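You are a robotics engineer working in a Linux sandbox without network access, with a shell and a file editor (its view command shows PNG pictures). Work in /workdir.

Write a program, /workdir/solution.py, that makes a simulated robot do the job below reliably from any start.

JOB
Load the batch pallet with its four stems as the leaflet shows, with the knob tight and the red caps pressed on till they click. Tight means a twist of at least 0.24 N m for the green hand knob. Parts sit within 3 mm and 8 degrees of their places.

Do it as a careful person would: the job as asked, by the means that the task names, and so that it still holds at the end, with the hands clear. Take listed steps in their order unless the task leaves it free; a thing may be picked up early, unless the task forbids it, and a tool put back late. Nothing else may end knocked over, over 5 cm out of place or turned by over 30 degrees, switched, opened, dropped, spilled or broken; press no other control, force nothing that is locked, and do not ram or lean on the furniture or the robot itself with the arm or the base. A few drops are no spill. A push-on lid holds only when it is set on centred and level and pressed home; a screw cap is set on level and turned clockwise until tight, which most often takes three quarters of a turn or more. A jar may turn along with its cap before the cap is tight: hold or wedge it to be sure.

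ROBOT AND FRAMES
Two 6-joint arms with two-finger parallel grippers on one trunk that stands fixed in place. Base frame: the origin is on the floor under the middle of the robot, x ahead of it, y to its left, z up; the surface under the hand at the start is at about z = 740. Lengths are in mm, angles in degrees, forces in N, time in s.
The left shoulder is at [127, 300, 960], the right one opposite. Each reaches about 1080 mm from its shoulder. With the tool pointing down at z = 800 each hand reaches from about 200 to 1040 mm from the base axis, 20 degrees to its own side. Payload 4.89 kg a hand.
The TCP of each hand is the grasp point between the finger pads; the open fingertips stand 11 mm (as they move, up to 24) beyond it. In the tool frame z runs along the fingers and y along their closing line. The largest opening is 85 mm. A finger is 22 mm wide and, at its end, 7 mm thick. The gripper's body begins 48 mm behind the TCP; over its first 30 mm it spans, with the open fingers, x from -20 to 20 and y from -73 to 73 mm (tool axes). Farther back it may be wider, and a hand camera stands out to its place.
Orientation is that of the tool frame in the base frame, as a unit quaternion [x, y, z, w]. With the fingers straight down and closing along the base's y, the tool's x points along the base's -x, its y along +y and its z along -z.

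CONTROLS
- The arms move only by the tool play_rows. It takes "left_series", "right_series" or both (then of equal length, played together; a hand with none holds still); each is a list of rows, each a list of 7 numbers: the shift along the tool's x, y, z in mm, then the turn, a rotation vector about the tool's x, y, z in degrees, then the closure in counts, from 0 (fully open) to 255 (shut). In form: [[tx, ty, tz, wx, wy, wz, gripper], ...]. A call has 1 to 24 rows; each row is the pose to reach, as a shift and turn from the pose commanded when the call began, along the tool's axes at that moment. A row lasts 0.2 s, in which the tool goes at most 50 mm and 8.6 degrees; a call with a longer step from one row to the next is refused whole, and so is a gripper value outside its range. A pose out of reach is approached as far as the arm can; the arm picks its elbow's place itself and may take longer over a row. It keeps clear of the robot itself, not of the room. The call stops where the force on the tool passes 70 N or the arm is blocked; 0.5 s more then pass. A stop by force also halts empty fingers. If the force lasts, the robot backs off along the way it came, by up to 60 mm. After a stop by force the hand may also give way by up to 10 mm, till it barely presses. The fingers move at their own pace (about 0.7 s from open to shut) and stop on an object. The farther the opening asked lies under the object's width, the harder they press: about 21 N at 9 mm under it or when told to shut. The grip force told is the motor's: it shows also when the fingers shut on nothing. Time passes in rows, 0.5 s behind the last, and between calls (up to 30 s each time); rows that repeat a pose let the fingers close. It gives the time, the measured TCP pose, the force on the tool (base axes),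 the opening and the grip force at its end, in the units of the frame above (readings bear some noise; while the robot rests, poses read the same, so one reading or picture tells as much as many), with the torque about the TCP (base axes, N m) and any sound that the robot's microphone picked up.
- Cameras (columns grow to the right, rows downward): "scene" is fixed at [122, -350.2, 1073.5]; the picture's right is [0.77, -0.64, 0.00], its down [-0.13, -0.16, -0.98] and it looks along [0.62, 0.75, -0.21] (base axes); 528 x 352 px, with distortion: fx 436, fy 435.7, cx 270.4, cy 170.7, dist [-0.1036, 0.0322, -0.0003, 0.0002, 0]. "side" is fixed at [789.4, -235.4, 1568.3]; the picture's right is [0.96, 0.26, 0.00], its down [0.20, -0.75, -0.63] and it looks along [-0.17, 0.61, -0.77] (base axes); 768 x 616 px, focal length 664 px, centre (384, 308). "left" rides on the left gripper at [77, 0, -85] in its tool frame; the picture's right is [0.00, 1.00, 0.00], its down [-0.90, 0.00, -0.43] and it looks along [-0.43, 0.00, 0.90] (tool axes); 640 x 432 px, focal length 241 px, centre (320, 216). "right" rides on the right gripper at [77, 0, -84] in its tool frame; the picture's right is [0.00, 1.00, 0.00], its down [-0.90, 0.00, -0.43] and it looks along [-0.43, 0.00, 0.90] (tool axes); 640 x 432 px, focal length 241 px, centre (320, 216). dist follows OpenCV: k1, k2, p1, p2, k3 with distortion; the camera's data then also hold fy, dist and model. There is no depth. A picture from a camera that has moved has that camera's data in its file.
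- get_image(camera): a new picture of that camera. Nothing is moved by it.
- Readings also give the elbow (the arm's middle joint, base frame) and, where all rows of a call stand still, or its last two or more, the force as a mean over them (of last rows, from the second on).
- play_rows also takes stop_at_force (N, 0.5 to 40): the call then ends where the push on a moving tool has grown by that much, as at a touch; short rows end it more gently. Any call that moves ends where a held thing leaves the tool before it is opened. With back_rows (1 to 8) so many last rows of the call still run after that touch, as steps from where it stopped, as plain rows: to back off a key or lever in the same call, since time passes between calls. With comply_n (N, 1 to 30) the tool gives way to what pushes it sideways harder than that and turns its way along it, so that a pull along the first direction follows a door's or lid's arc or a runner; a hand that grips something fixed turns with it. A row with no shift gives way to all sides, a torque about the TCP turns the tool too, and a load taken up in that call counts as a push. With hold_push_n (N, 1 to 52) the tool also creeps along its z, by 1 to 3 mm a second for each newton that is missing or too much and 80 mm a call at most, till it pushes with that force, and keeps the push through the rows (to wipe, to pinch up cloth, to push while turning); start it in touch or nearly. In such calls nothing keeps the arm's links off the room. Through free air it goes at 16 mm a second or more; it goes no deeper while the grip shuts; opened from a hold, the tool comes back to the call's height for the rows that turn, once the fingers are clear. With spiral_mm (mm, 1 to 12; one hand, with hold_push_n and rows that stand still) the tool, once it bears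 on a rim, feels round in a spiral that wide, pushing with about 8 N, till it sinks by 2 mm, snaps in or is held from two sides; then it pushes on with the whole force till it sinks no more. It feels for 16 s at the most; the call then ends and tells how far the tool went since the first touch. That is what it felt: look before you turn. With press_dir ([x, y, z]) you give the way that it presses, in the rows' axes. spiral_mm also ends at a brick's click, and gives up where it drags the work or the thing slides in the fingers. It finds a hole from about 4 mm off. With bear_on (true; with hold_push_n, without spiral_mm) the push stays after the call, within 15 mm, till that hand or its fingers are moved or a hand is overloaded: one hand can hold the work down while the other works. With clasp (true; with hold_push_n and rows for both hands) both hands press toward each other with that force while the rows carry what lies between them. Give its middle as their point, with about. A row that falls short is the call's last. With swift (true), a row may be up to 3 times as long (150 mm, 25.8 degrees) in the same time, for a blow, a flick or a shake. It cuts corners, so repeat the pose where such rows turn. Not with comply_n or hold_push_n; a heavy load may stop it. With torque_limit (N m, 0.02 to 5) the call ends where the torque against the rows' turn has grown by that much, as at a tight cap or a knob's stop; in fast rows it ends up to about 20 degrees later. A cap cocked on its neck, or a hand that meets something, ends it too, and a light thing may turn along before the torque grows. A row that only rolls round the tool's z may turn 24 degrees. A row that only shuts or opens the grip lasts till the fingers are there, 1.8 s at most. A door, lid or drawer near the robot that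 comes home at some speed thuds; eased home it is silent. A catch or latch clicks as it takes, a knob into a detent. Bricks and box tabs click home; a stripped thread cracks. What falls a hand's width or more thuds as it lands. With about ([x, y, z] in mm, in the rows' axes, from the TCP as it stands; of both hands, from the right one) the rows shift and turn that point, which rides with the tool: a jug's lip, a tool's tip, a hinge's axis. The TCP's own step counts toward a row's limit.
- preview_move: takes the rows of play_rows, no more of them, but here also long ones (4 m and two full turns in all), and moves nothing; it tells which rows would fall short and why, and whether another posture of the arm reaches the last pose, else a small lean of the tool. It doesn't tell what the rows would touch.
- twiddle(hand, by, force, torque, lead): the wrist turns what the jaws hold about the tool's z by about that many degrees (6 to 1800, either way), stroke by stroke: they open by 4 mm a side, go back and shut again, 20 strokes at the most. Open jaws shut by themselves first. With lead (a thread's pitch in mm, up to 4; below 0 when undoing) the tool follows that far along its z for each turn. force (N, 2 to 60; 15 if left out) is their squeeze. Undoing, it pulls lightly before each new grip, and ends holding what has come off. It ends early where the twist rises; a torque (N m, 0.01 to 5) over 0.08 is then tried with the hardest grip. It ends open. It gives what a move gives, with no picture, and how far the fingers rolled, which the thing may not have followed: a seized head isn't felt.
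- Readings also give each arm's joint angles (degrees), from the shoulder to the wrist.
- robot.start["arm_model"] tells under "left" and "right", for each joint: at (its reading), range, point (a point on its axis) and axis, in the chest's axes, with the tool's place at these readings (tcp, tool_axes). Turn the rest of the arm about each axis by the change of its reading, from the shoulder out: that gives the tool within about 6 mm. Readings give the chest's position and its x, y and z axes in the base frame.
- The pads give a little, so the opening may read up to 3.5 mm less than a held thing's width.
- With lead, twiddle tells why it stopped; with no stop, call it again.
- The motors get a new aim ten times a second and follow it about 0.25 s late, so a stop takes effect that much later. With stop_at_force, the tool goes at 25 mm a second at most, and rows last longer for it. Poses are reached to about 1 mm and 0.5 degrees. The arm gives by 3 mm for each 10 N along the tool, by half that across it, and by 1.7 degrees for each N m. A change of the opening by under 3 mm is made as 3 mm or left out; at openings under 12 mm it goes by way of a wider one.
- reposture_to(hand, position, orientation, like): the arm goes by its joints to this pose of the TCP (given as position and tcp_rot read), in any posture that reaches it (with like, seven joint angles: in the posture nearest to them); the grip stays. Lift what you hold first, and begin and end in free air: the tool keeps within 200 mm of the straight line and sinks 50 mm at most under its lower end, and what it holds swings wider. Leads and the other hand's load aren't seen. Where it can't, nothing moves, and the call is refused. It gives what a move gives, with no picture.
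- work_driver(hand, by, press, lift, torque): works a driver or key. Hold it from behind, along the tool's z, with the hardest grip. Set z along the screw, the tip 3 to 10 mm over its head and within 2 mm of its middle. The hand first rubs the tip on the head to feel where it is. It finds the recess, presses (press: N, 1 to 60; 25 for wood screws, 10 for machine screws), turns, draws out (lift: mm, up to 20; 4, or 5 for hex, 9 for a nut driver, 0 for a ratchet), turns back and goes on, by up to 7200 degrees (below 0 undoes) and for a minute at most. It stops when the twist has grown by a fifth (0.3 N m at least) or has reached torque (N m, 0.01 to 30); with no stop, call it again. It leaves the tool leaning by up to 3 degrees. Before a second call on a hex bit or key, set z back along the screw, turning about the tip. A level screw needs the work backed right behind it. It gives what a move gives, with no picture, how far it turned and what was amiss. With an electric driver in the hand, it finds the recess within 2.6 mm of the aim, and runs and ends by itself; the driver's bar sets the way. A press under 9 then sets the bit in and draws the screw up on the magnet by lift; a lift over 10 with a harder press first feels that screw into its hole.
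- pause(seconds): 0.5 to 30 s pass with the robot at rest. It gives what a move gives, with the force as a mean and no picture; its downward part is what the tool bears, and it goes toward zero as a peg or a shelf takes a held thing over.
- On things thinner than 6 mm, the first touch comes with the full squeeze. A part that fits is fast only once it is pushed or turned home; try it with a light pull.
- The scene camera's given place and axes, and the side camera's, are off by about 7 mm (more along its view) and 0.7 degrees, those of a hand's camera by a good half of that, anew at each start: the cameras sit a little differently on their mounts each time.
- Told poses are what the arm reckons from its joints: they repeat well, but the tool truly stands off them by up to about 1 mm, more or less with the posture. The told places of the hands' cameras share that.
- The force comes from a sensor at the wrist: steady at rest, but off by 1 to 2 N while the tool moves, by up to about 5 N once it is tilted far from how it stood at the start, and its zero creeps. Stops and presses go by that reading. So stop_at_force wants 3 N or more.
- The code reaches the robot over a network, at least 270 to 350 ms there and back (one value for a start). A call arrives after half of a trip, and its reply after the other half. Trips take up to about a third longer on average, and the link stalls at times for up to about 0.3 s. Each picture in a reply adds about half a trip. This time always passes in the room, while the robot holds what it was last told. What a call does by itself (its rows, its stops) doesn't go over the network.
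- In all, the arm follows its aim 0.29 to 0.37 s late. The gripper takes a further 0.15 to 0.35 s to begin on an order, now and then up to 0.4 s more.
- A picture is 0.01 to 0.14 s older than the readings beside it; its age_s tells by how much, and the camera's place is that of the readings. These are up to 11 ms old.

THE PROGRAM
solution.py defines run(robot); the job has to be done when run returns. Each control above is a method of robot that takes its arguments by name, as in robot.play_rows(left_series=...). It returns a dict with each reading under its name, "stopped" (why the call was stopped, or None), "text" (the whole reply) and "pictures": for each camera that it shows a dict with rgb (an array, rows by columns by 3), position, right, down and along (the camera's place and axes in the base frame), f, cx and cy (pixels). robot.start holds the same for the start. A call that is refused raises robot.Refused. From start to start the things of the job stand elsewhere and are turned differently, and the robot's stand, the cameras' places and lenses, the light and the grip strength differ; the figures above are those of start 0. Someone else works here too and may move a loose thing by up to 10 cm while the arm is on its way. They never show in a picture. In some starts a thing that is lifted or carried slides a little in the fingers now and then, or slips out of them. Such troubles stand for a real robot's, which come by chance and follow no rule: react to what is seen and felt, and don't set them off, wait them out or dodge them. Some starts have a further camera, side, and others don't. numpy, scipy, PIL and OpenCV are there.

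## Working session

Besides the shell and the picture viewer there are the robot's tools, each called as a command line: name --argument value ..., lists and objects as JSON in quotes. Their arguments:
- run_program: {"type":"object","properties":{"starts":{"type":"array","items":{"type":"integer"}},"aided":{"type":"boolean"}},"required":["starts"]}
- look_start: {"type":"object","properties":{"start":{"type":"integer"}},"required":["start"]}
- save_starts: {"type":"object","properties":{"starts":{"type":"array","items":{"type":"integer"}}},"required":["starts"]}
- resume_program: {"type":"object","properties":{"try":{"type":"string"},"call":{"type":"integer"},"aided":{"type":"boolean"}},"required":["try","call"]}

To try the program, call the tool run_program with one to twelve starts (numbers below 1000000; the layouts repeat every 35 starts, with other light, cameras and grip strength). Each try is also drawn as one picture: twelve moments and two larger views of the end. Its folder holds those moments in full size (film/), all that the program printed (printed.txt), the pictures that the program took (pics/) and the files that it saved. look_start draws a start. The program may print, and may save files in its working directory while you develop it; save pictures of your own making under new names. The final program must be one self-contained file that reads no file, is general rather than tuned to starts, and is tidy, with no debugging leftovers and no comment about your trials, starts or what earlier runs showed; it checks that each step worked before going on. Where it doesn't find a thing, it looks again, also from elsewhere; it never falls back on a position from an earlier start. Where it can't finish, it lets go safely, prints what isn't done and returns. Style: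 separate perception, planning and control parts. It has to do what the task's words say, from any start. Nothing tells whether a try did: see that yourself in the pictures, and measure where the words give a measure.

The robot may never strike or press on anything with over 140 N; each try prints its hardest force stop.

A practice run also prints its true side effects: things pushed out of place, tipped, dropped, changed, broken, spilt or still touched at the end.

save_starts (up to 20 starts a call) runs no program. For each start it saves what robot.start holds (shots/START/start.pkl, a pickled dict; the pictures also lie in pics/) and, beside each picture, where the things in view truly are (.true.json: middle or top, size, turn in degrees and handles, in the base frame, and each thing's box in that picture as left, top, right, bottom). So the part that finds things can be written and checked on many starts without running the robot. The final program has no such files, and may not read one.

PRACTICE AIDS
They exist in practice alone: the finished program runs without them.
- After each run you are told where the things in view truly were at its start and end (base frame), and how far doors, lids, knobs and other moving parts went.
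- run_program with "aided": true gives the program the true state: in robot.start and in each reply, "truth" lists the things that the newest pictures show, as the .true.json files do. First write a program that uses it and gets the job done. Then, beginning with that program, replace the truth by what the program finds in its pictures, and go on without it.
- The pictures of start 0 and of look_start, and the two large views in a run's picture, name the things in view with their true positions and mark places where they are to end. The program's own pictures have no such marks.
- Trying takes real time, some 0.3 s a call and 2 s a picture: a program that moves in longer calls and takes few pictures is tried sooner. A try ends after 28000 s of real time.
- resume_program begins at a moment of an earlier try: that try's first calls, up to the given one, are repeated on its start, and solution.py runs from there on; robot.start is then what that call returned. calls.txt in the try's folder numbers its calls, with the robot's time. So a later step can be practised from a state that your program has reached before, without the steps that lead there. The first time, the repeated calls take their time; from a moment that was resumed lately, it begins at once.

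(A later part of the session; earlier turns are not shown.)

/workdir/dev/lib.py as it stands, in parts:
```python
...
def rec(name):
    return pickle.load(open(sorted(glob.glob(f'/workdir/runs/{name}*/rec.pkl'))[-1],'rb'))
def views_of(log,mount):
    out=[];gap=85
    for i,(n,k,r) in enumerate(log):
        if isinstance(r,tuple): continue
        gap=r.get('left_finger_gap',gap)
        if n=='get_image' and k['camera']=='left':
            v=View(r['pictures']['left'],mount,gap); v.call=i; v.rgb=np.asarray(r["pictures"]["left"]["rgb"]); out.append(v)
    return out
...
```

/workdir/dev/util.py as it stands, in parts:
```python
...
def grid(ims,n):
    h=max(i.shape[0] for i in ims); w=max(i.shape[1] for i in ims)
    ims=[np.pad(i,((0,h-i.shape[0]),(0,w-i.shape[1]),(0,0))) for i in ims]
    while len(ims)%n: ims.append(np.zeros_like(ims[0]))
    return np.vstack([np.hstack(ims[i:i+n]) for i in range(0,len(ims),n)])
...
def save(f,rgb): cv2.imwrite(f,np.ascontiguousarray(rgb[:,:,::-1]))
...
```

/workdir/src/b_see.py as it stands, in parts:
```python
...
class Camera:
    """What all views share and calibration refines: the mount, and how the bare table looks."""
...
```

```bash
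cd /workdir; cat src/c_plan.py src/d_control.py
```

```text
# =================================================================================================
# Planning: the arm's linkage, clearances, viewpoints, grasps and routes
# =================================================================================================

STAND_OFF = 58.0  # how far before a grasp, and after a release, the hand stops to look
STEEPEST_LEAN = 62.0
MARGINS = (6, 4, 2)  # room beside the fingers, from comfortable to tight
RELEASE = 9.0  # by how much the jaws open to let go


def tool_pose(position, yaw=0.0, lean=(0.0, 0.0)):
    """The tool pointing down, turned by yaw (0: camera toward the robot), then leant."""
    return shift(*position) @ turn(*lean) @ turn(z=yaw) @ FINGERS_DOWN


def lean_of(tool):
    return tilt_of(tool @ FINGERS_DOWN)


def yaw_and_lean(tool):
    """The yaw and the lean from which tool_pose builds this pose."""
    axis = np.cross(-UP, tool[:3, 2])
    lean = axis[:2] / max(np.linalg.norm(axis), 1e-9) * lean_of(tool)
    return bearing((turn(*-lean) @ tool @ FINGERS_DOWN)[:3, 0]), lean


def raised(pose, height):
    return shift(z=height) @ pose


def backed(tool, distance=STAND_OFF):
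    return tool @ shift(z=-distance)


@dataclass
class Posture:
    swing: float  # the bearing of the arm's plane
    roll: float  # the last joint's angle
    slack: float  # how much farther the arm could stretch
    forearm: np.ndarray  # the centres of the balls of Linkage.FOREARM
    wrist: np.ndarray  # the centres of the two wrist joints


class Linkage:
    """The arm's kinematics with the elbow up, from the model that the robot tells."""

    FOREARM = np.array([60, 52, 46, 46, 46, 60, 72, 72, 72, 72, 72])  # radii, from the elbow on
    WRIST = 62.0

    def __init__(self, start, side):
        model = start["arm_model"][side]
        points, axes = np.array(model["point"]) + start["chest position"], np.array(model["axis"])
        self.base = np.r_[points[0, :2], points[1, 2]]
        wrist = points[5] + axes[5] * ((points[6] - points[5]) @ axes[5])
        self.upper, self.fore = (np.linalg.norm(np.cross(points[b] - points[a], axes[1]))
                                 for a, b in ((1, 3), (3, 4)))
        self.elbow_aside, self.wrist_aside = (np.array([points[3], wrist]) - self.base) @ axes[1]
        self.wrist_link = np.linalg.norm(wrist - points[5])
        self.tool_length = np.linalg.norm(np.add(model["tcp"], start["chest position"]) - wrist)

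    def wrist(self, tool):
        return apply(tool, (0, 0, -self.tool_length))

    def solve(self, tool):
        """The posture that reaches the tool's pose, or None."""
        wrist = self.wrist(tool)
        distance = apart(wrist, self.base)
        if distance < abs(self.wrist_aside) + 60:
            return None
        swing = bearing(wrist - self.base) - np.degrees(np.arcsin(self.wrist_aside / distance))
        ahead, left = heading(swing), heading(swing + 90)
        bend_axis = np.cross(tool[:3, 2], left)
        if np.linalg.norm(bend_axis) < 0.4:
            return None
        bend_axis /= np.linalg.norm(bend_axis)
        knuckle = wrist - self.wrist_link * bend_axis
        out, up = (knuckle - self.base) @ ahead, knuckle[2] - self.base[2]
        span = np.hypot(out, up)
        if not 200 < span < self.upper + self.fore:
            return None
        rise = np.arctan2(up, out) + np.arccos(
            (self.upper ** 2 + span ** 2 - self.fore ** 2) / (2 * self.upper * span))
        elbow = self.base + self.upper * (np.cos(rise) * ahead + np.sin(rise) * UP)
        forearm = np.linspace(elbow, knuckle - self.wrist_aside * left, len(self.FOREARM))
        roll = -np.degrees(np.arctan2(bend_axis @ tool[:3, 1], -bend_axis @ tool[:3, 0]))
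        return Posture(swing, roll, self.upper + self.fore - span,
                       forearm + self.elbow_aside * left, np.array([knuckle, wrist]))

    def path(self, start, goal, stride=30.0):
        """Poses from start to goal: the wrist goes straight and its last joint stays in range."""
        ends = []
        for tool in (start, goal):
            yaw, lean = yaw_and_lean(tool)
            posture = self.solve(tool)
            if posture:
                yaw = posture.swing + posture.roll + wrapped(yaw - posture.swing - posture.roll)
            ends.append(np.r_[self.wrist(tool)[:2], tool[2, 3], yaw, lean])
        change = ends[1] - ends[0]
        count = max(np.linalg.norm(goal[:3, 3] - start[:3, 3]) / stride,
                    (abs(change[3]) + np.linalg.norm(change[4:])) / 8.0, 0.5)
        poses = []
        for x, y, z, yaw, *lean in np.linspace(*ends, int(np.ceil(count)) + 1)[1:]:
            tool = tool_pose((0, 0, z), yaw, lean)
            poses.append(shift(*((x, y) - self.wrist(tool)[:2])) @ tool)
        return poses


class Relief:
    """The heights of all that stands on the table, but for the things left out."""

    def __init__(self, scene, left_out=()):
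        solids = [apply(thing.pose, solid) for thing in scene.things if thing not in left_out
                  for solid in thing.shape.solids]
        tops = np.zeros(MAP_SHAPE, np.float32)
        for solid in sorted(solids, key=lambda points: points[:, 2].max()):
            outline = cv2.convexHull(np.column_stack(cells(solid)[::-1]))
            cv2.fillConvexPoly(tops, outline, float(solid[:, 2].max()))
        self.grown = {0: np.maximum(tops, scene.table + scene.floor.clutter())}

    def overlap(self, points, margin):
        """How far the points must rise to clear all that lies within the margin beside them."""
        if margin not in self.grown:
            self.grown[margin] = cv2.dilate(self.grown[0], round_brush(margin))
        return float(np.max(self.grown[margin][cells(points)] - points[:, 2]))


@dataclass
class Grasp:
    held: np.ndarray  # the part's pose in the tool frame
    width: float
    rest: np.ndarray  # how the part is turned when this grasp sets it down
    direct: bool  # whether it can go onto the pallet in this grasp
    opening: float = 85.0


def make_grasp(part, grip, side, slant):
    """The grasp that comes at this slant from the part's top, or None if the pads get no hold.

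    The pads cover as much of the grip as they can while they stay above the table, both as the
    part lies now and as it will be set down.
    """
    rotation = turn(z=side) @ turn(y=slant) @ FINGERS_DOWN
    upright = abs(slant) <= STEEPEST_LEAN
    rest = np.eye(4) if upright else turn(y=-90 * np.sign(slant)) @ turn(z=-side)
    middle, half = (grip.low + grip.high) / 2 * UP, (grip.high - grip.low) / 2
    tips = np.array(list(product(np.arange(-12, 13), [0], half - np.arange(0, 20, 0.5))))
    corners = np.array(list(product((-1, 1), (-1, 1), [0]))) * (PAD_HALF_WIDTH, grip.width / 2 + 12, 0)
    reached = middle + apply(rotation, tips[:, None] + corners)
    for up, floor in ((part.pose[2, :3], -np.inf), (rest[2, :3], grip.floor if upright else -np.inf)):
        above = np.all(reached @ up >= max((part.shape.skin @ up).min() + 1, floor), axis=1)
        tips, reached = tips[above], reached[above]
    axis = np.linspace(-half, half, 15)[:, None] * rotation[2, :3] - tips[:, None]
    inside = np.clip(np.minimum(PAD_HALF_WIDTH - abs(axis[..., 0]), -axis[..., 2]), 0, 3)
    cover = inside.mean(axis=1) / 3 * 2 * half - 0.05 * abs(tips[:, 0])
    if not len(cover) or cover.max() < 3.5:
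        return None
    tool = shift(*middle) @ rotation @ shift(*tips[cover.argmax()] - fingertip(grip.width) * UP)
    if hand_shape(round(grip.width)).depth(apply(inverse(tool), part.shape.skin)).max() > 0.7:
        return None
    return Grasp(inverse(tool), grip.width, rest, slant == 0 and grip is part.kind.grips[0])


class Planner:
    """Chooses poses and routes for one arm in the scene as it is known."""

    SIGHT = turn(y=-20)[:3, 2]  # the line of sight, in the tool frame, on which things are viewed
    LEANS = [(0.0, 0.0)] + [tuple(angle * heading(way)[:2])
                            for angle in (15, 30, 45) for way in range(0, 360, 45)]

    def __init__(self, linkage, scene):
        self.linkage, self.scene = linkage, scene

    def reaches(self, tool, spare=1.0):
        """Tells whether the arm gets there within its joints' ranges and clear of the shelf."""
        posture = self.linkage.solve(tool)
        if not posture or posture.slack < 6 * spare or abs(posture.roll) > 172 - 6 * spare:
            return False
        camera = apply(tool, CAMERA_MOUNT[:3, 3])
        if np.any(np.linalg.norm(posture.forearm - camera, axis=1) < Linkage.FOREARM + 35):
            return False
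        centres = np.vstack([posture.forearm, posture.wrist, tool[:3, 3], camera])
        radii = np.r_[Linkage.FOREARM, Linkage.WRIST, Linkage.WRIST, 75, 35]
        return bool(np.all(self.scene.shelf_distance(centres) > radii + 6 + 8 * spare))

    def has_room(self, relief, tool, gap, margin):
        """Tells whether the hand fits there, and the arm can come and go."""
        if (relief.overlap(apply(tool, hand_shape(round(gap)).skin), margin) > -0.5
                or relief.overlap(apply(tool, HAND_BODY.skin), 10) > -6
                or not all(map(self.reaches, (tool, backed(tool), raised(tool, 100))))):
            return False
        return relief.overlap(self.linkage.solve(tool).wrist, 50) < -Linkage.WRIST

    def awkwardness(self, tool):
        return lean_of(tool) + 0.04 * abs(wrapped(yaw_and_lean(tool)[0] - 10))

    def viewpoint(self, target, distance, yaw=0.0):
        """A pose from which the camera sees the target, turned as near to that yaw as may be."""
        relief = Relief(self.scene)
        options = product(range(-180, 180, 20), self.LEANS)
        for extra, lean in sorted(options, key=lambda o: 0.4 * abs(o[0]) + np.hypot(*o[1])):
            rotation = tool_pose((0, 0, 0), yaw + extra, lean)
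            sight = apply(rotation, CAMERA_MOUNT[:3, 3] + distance * self.SIGHT)
            tool = shift(*(target - sight)) @ rotation
            if self.has_room(relief, raised(tool, -15), 85, 16) and self.reaches(tool):
                return tool
        return None

    def route(self, start, goal, gap, load=None):
        """Poses from start to goal over all that is in the way; a load is carried low."""
        relief = Relief(self.scene, [load] if load else [])
        points = np.vstack([hand_shape(round(gap)).skin, HAND_BODY.skin])[::3]
        if load:
            points = np.vstack([points, apply(inverse(start) @ load.pose, load.shape.skin)])
        beside, above = (16, 14) if load else (30, 25)
        centre = tool_pose((*(self.linkage.base[:2] + (560, -130)), self.scene.table + 160))
        for stops in ([start, goal], [start, centre, goal]):
            level = [start] + [pose for leg in zip(stops, stops[1:]) for pose in self.linkage.path(*leg)]
            heights = np.array([pose[2, 3] for pose in level])
            needed = heights + [relief.overlap(apply(pose, points), beside) + above for pose in level]
            steps = abs(np.subtract.outer(*[np.arange(len(level))] * 2))
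            needed = np.max(needed - 25 * np.maximum(steps - 1, 0), axis=1)
            poses = [raised(pose, max(lift, 0)) for pose, lift in zip(level, needed - heights)]
            if all(self.reaches(pose, spare=0) for pose in poses[2:]):
                return poses[:1] + poses + poses[-1:] + [goal]
        return None

    def best_put(self, part, grasp, places):
        """Of the poses that the part may end in, the one that suits the hand best, or None."""
        relief, back = Relief(self.scene, [part]), inverse(grasp.held)
        for margin in MARGINS:
            for group in places:
                for place in sorted(group, key=lambda pose: self.awkwardness(pose @ back)):
                    if self.has_room(relief, place @ back, grasp.width + RELEASE, margin):
                        return place
        return None

    def onto_seat(self, part, grasp, seat):
        yaws = range(0, 360, 180 if part.kind.oblong else 5)
        return self.best_put(part, grasp, [[self.scene.pose_of(seat) @ turn(z=yaw) for yaw in yaws]])

    def onto_table(self, part, grasp):
        """A roomy place on the table; a part that stays lying gets its top toward the robot."""
        taken = (Relief(self.scene, [part]).grown[0] > self.scene.table + 1) | ~self.scene.floor.bare
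        room = cv2.distanceTransform(np.uint8(~taken), cv2.DIST_L2, 5) * CELL
        spots = self.linkage.base[:2] + list(product(range(400, 741, 20), range(-340, 161, 20)))
        merit = np.minimum(room[cells(spots)], 75) - 0.05 * np.hypot(*(spots - part.middle[:2]).T)
        chosen = []
        for spot in spots[np.argsort(-merit)]:
            if len(chosen) < 4 and all(apart(spot, other) > 60 for other in chosen):
                chosen.append(spot)
        rotations = [turn(z=yaw) @ grasp.rest for yaw in range(0, 360, 20)]
        rotations = [rotation for rotation in rotations if rotation[2, 2] > 0.5 or rotation[0, 2] < -0.7]
        return self.best_put(part, grasp, [
            [resting(part.kind, rotation, (*spot, self.scene.table)) for rotation in rotations]
            for spot in chosen if room[cells(spot)] > part.shape.radius + 12])

    def grasp(self, part, seat):
        """The best grasp to take the part to its seat or, failing that, to a better rest."""
        options = []
        for rank, grip in enumerate(part.kind.grips):
            for side, slant in product(grip.sides, range(-150, 151, 10)):
                tool = part.pose @ turn(z=side) @ turn(y=slant) @ FINGERS_DOWN
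                lying = abs(slant) > STEEPEST_LEAN
                if lean_of(tool) > STEEPEST_LEAN or abs(tool[2, 1]) > 0.45:
                    continue
                cost = (self.awkwardness(tool) + 100 * abs(tool[2, 1]) + 15 * rank + 200 * lying
                        + max(lean_of(tool), abs(abs(slant) - 90 * lying))
                        + 4 * (part.kind.oblong and side % 180 > 0))
                options.append((slant != 0 or rank > 0, cost, grip, side, slant))
        relief, made, sets_down = Relief(self.scene, [part]), {}, {}
        options.sort(key=lambda option: option[1])
        for detour, dearest in ((False, np.inf), (True, 200), (True, np.inf)):
            for margin, (indirect, cost, grip, side, slant) in product(MARGINS, options):
                if cost > dearest or (indirect and not detour):
                    continue
                if (grip, side, slant) not in made:
                    made[grip, side, slant] = make_grasp(part, grip, side, slant)
                grasp, opening = made[grip, side, slant], grip.width + 2 * margin + 5
                if not grasp or not self.has_room(relief, part.pose @ inverse(grasp.held), opening, margin):
                    continue
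                key = detour, grip, slant, side if part.kind.oblong else 0
                if key not in sets_down:
                    put = self.onto_table(part, grasp) if detour else self.onto_seat(part, grasp, seat)
                    sets_down[key] = put is not None
                if sets_down[key]:
                    return replace(grasp, opening=opening, direct=not detour)
        return None


# =================================================================================================
# Control: the hand's moves
# =================================================================================================

TOUCH = 4.0  # the push at which a feeling move ends


class Trouble(Exception):
    """A step did not work out."""


class Hand:
    """One hand. It keeps track of the commanded pose, since rows are relative to that."""

    def __init__(self, robot, side):
        self.robot, self.side = robot, side
        self.linkage, self.camera = Linkage(robot.start, side), Camera()
        self.reply, self.bias, self.closure, self.looks = robot.start, np.zeros(3), 0.0, 0
        self.aim = self.pose

    @property
    def pose(self):
        """The tool's measured pose."""
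        pose = shift(*(self.reply[self.side + "_position"] + self.bias))
        pose[:3, :3] = Rotation.from_quat(self.reply[self.side + "_tcp_rot"]).as_matrix()
        return pose

    @property
    def gap(self):
        return self.reply[self.side + "_finger_gap"]

    @property
    def twist(self):
        """The torque against a clockwise turn, as seen from above."""
        return self.reply[self.side + "_ft_torque"][2]

    def note(self, reply, aim=None):
        """Takes in a reply; where the tool isn't at the aim, its measured pose becomes the aim."""
        self.reply = reply
        miss = None if aim is None else as_step(inverse(aim) @ self.pose)
        if miss is None or np.linalg.norm(miss[:3]) > 1.6 or np.linalg.norm(miss[3:]) > 0.7:
            aim, self.looks = self.pose, 0
        self.aim = aim
        if "left the tool" in (reply["stopped"] or ""):
            raise Trouble("the part slipped out of the fingers")

    def play(self, poses, **options):
        """Plays rows through the poses and tells whether they ran to their end."""
        stations = []
        for last, pose in zip([self.aim] + poses, poses):
            step = as_step(inverse(last) @ pose)
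            count = int(max(np.linalg.norm(step[:3]) / 44, np.linalg.norm(step[3:]) / 8.2)) + 1
            stations += [last @ from_step(step * k / count) for k in range(1, count + 1)]
        while stations:
            step = as_step(inverse(self.aim) @ stations[0])
            if np.linalg.norm(step[:3]) > 49 or np.linalg.norm(step[3:]) > 8.5:
                return self.play(stations, **options)
            batch, stations = stations[:20], stations[20:]
            rows = [[*as_step(inverse(self.aim) @ pose).tolist(), self.closure] for pose in batch]
            reply = self.robot.play_rows(**{self.side + "_series": rows}, **options)
            self.note(reply, None if reply["stopped"] or "hold_push_n" in options else batch[-1])
            if reply["stopped"]:
                return False
        return True

    def follow(self, poses):
        """Moves through free air."""
        if not self.play(poses):
            raise Trouble(f"a move was stopped: {self.reply['stopped']}")
        if np.linalg.norm(self.pose[:3, 3] - poses[-1][:3, 3]) > 4:
            raise Trouble("the arm fell short of a pose")

    def move(self, goal, stride=30.0):
        self.follow(self.linkage.path(self.aim, goal, stride))

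    def feel(self, goal, stride=1.2, force=TOUCH):
        """Goes straight to the goal in short rows, or as far as the first touch."""
        step = as_step(inverse(self.aim) @ goal)
        count = int(np.linalg.norm(step[:3]) / stride) + 1
        return self.play([self.aim @ from_step(step * k / count) for k in range(1, count + 1)],
                         stop_at_force=force)

    def press(self, force, **options):
        """Pushes straight down with this force and tells whether something clicked home."""
        down = (-self.aim[2, :3]).tolist()
        self.play([self.aim] * 8, hold_push_n=force, press_dir=down, **options)
        return any(word in str(self.reply.get("heard")) for word in ("snap", "click"))

    def open_to(self, gap):
        self.closure = float(np.clip(round(255 * (1 - gap / 85)), 0, 255))
        self.play([self.aim])

    def twiddle(self, angle, **options):
        """Turns what the jaws hold; they end open."""
        self.note(self.robot.twiddle(hand=self.side, by=angle, **options))
        self.closure = float(np.clip(round(255 * (1 - self.gap / 85)), 0, 255))

    def look(self):
        """Takes a picture. Its pose is steadier than the readings, and so corrects them."""
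        picture = self.robot.get_image(camera=self.side)["pictures"][self.side]
        view = View(picture, self.camera, self.gap)
        self.bias += 0.5 * (view.tool[:3, 3] - self.pose[:3, 3])
        miss = as_step(inverse(self.aim) @ view.tool)
        self.looks += 1
        self.aim = self.aim @ from_step(miss * max(1 / self.looks, 0.3))
        return view
```

run_program --starts '[0,3]'

```text
start 0: the program ran to its end; ended at 78 s after 38 calls; force stops 0; side effects: none; picture: runs/015_start0/film.png
truly, at the start (base frame, mm): round batch pallet middle [765.0, 433.0, 780.0], turned -21.0 degrees; blue stem nest middle [510.0, 389.0, 751.0], turned -147.0 degrees; blasted stem middle [669.0, 37.0, 780.0], turned 41.0 degrees; blue stem nest middle [691.0, 643.0, 751.0], turned 128.0 degrees; blasted stem middle [687.0, 187.0, 780.0], turned 54.0 degrees; blue stem nest middle [572.0, 659.0, 751.0], turned 91.0 degrees; blasted stem middle [901.0, 78.0, 780.0], turned -55.0 degrees; blue stem nest middle [789.0, 761.0, 751.0], turned -170.0 degrees; blasted stem middle [612.0, 10.0, 780.0], turned -103.0 degrees; black clamp disc middle [812.0, 628.0, 750.0], turned -101.0 degrees; thick brass washer middle [598.0, 463.0, 744.0], turned -37.0 degrees; yellow batch peg middle [605.0, 247.0, 758.0], turned 11.0 degrees; red masking cap middle [585.0, 292.0, 748.0], turned 102.0 degrees; red masking cap middle [523.0, 463.0, 748.0], turned 35.0 degrees; red masking cap middle [885.0, 273.0, 748.0], turned 66.0 degrees; red masking cap middle [911.0, 123.0, 748.0], turned -18.0 degrees
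truly, at the end (base frame, mm): round batch pallet middle [765.0, 433.0, 780.0], turned -21.0 degrees; blue stem nest middle [510.0, 389.0, 751.0], turned -147.0 degrees; blasted stem middle [669.0, 37.0, 780.0], turned 41.0 degrees; blue stem nest middle [691.0, 643.0, 751.0], turned 128.0 degrees; blasted stem middle [687.0, 187.0, 780.0], turned 54.0 degrees; blue stem nest middle [572.0, 659.0, 751.0], turned 91.0 degrees; blasted stem middle [901.0, 78.0, 780.0], turned -55.0 degrees; blue stem nest middle [789.0, 761.0, 751.0], turned -170.0 degrees; blasted stem middle [612.0, 10.0, 780.0], turned -103.0 degrees; black clamp disc middle [812.0, 628.0, 750.0], turned -101.0 degrees; thick brass washer middle [598.0, 463.0, 744.0], turned -37.0 degrees; yellow batch peg middle [605.0, 247.0, 758.0], turned 11.0 degrees; red masking cap middle [585.0, 292.0, 748.0], turned 102.0 degrees; red masking cap middle [523.0, 463.0, 748.0], turned 35.0 degrees; red masking cap middle [885.0, 273.0, 748.0], turned 66.0 degrees; red masking cap middle [911.0, 123.0, 748.0], turned -18.0 degrees

start 3: the program ran to its end; ended at 84 s after 39 calls; force stops 0; side effects: none; picture: runs/015_start3/film.png
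truly, at the start (base frame, mm): round batch pallet middle [748.0, 420.0, 780.0], turned -105.0 degrees; blue stem nest middle [880.0, 706.0, 751.0], turned -62.0 degrees; blasted stem middle [569.0, 315.0, 780.0], turned 7.0 degrees; blue stem nest middle [697.0, 751.0, 751.0], turned -124.0 degrees; blasted stem middle [590.0, 84.0, 780.0], turned 106.0 degrees; blue stem nest middle [678.0, 568.0, 751.0], turned 152.0 degrees; blasted stem middle [692.0, 10.0, 780.0], turned -170.0 degrees; blue stem nest middle [590.0, 569.0, 751.0], turned 94.0 degrees; blasted stem middle [840.0, 108.0, 780.0], turned 92.0 degrees; black clamp disc middle [830.0, 590.0, 750.0], turned -90.0 degrees; thick brass washer middle [769.0, 678.0, 744.0], turned -63.0 degrees; yellow batch peg middle [689.0, 248.0, 758.0], turned 44.0 degrees; red masking cap middle [624.0, 273.0, 748.0], turned 12.0 degrees; red masking cap middle [537.0, 478.0, 748.0], turned 173.0 degrees; red masking cap middle [931.0, 78.0, 748.0], turned 136.0 degrees; red masking cap middle [528.0, 122.0, 748.0], turned 152.0 degrees
truly, at the end (base frame, mm): round batch pallet middle [748.0, 420.0, 780.0], turned -105.0 degrees; blue stem nest middle [880.0, 706.0, 751.0], turned -62.0 degrees; blasted stem middle [569.0, 315.0, 780.0], turned 7.0 degrees; blue stem nest middle [697.0, 751.0, 751.0], turned -124.0 degrees; blasted stem middle [590.0, 84.0, 780.0], turned 106.0 degrees; blue stem nest middle [678.0, 568.0, 751.0], turned 152.0 degrees; blasted stem middle [692.0, 10.0, 780.0], turned -170.0 degrees; blue stem nest middle [590.0, 569.0, 751.0], turned 94.0 degrees; blasted stem middle [840.0, 108.0, 780.0], turned 92.0 degrees; black clamp disc middle [830.0, 590.0, 750.0], turned -90.0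 degrees; thick brass washer middle [769.0, 678.0, 744.0], turned -63.0 degrees; yellow batch peg middle [689.0, 248.0, 758.0], turned 44.0 degrees; red masking cap middle [624.0, 273.0, 748.0], turned 12.0 degrees; red masking cap middle [537.0, 478.0, 748.0], turned 173.0 degrees; red masking cap middle [931.0, 78.0, 748.0], turned 136.0 degrees; red masking cap middle [528.0, 122.0, 748.0], turned 152.0 degrees
```

```bash
cd /workdir; cat runs/015_start0/log.txt runs/015_start3/log.txt; cat > /tmp/v.py <<'E'
exec(open('/workdir/dev/lib.py').read())
log=rec('015_start0'); V=views_of(log,Camera())
save('/workdir/dev/a.png',grid([cv2.resize(v.rgb,None,fx=.6,fy=.6,interpolation=cv2.INTER_AREA) for v in V[3:]],4))
E
python3 /tmp/v.py
```

```text
[7] shelf 0.3620624 0.21187393 0.15018848
[7] shelf [200. 602.]
[7] 420 50 [385.84  50.   960.4    0.     0.    -0.  ]
[9] 620 50 [585.84  50.   960.4    0.     0.    -0.  ]
[11] 820 50 [785.84  50.   960.4    0.     0.    -0.  ]
[13] 820 290 [785.84 290.   960.4    0.     0.    -0.  ]
[15] 620 290 [585.84 290.   960.4    0.     0.    -0.  ]
[17] 420 290 [385.84 290.   960.4    0.     0.    -0.  ]
[19] 420 530 [385.84 472.96 952.89  -0.    15.    -0.  ]
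[21] 620 530 [585.84 530.   960.4    0.     0.    -0.  ]
[23] 820 530 [785.84 530.   960.4    0.     0.    -0.  ]
[25] 820 770 [785.84 770.   960.4    0.     0.    -0.  ]
[27] 620 770 [585.84 712.96 952.89  -0.    15.    -0.  ]
[29] 420 770 [467.19 679.03 938.09  20.    21.21  21.21]
[31] wood [ 0.18 -0.26  4.91]
[31] pallet 0.9406336 Match(share=0.6180801668115958, count=1080)
[31] hole [ 0.01  0.   -0.92  4.62]
[31] [765.93 434.91 888.43 -90.    -0.    -0.  ]
[34] [765.98 434.95 888.43   0.     0.    -0.  ]
[36] [765.93 435.   888.43  90.     0.    -0.  ]
[38] calib Match(share=0.9063563958701092, count=3190) [-0.75 -0.99  1.53  0.09 -0.09 -0.21] [764.89 433.86 740.8 ] -21.03
[38] cpu 4.3
[7] shelf 0.32876733 0.18566221 0.14310512
[7] shelf [204. 600.]
[7] 420 50 [385.84  50.   960.4    0.     0.    -0.  ]
[9] 620 50 [585.84  50.   960.4    0.     0.    -0.  ]
[11] 820 50 [785.84  50.   960.4    0.     0.    -0.  ]
[13] 820 290 [785.84 290.   960.4    0.     0.    -0.  ]
[15] 620 290 [585.84 290.   960.4    0.     0.    -0.  ]
[17] 420 290 [385.84 290.   960.4    0.     0.    -0.  ]
[19] 420 530 [385.84 472.96 952.89  -0.    15.    -0.  ]
[21] 620 530 [585.84 530.   960.4    0.     0.    -0.  ]
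[23] 820 530 [785.84 530.   960.4    0.     0.    -0.  ]
[25] 820 770 [785.84 770.   960.4    0.     0.    -0.  ]
[27] 620 770 [585.84 712.96 952.89  -0.    15.    -0.  ]
[29] 420 770 [551.69 770.   920.     0.     0.    45.  ]
[32] wood [ 0.16 -0.2   4.79]
[32] pallet 0.8648539 Match(share=0.3384512856641964, count=1070)
[32] hole [-0.   -0.48  1.46  0.02]
[32] [752.1  418.02 888.43 -90.    -0.    -0.  ]
[35] [752.15 418.07 888.43   0.     0.    -0.  ]
[37] [752.1  418.12 888.43  90.     0.    -0.  ]
[39] calib Match(share=0.8960284879181869, count=3149) [ 0.51 -0.06 -9.24  0.12  0.3  -0.14] [748.22 419.6  740.97] -104.86
[39] cpu 4.19
```

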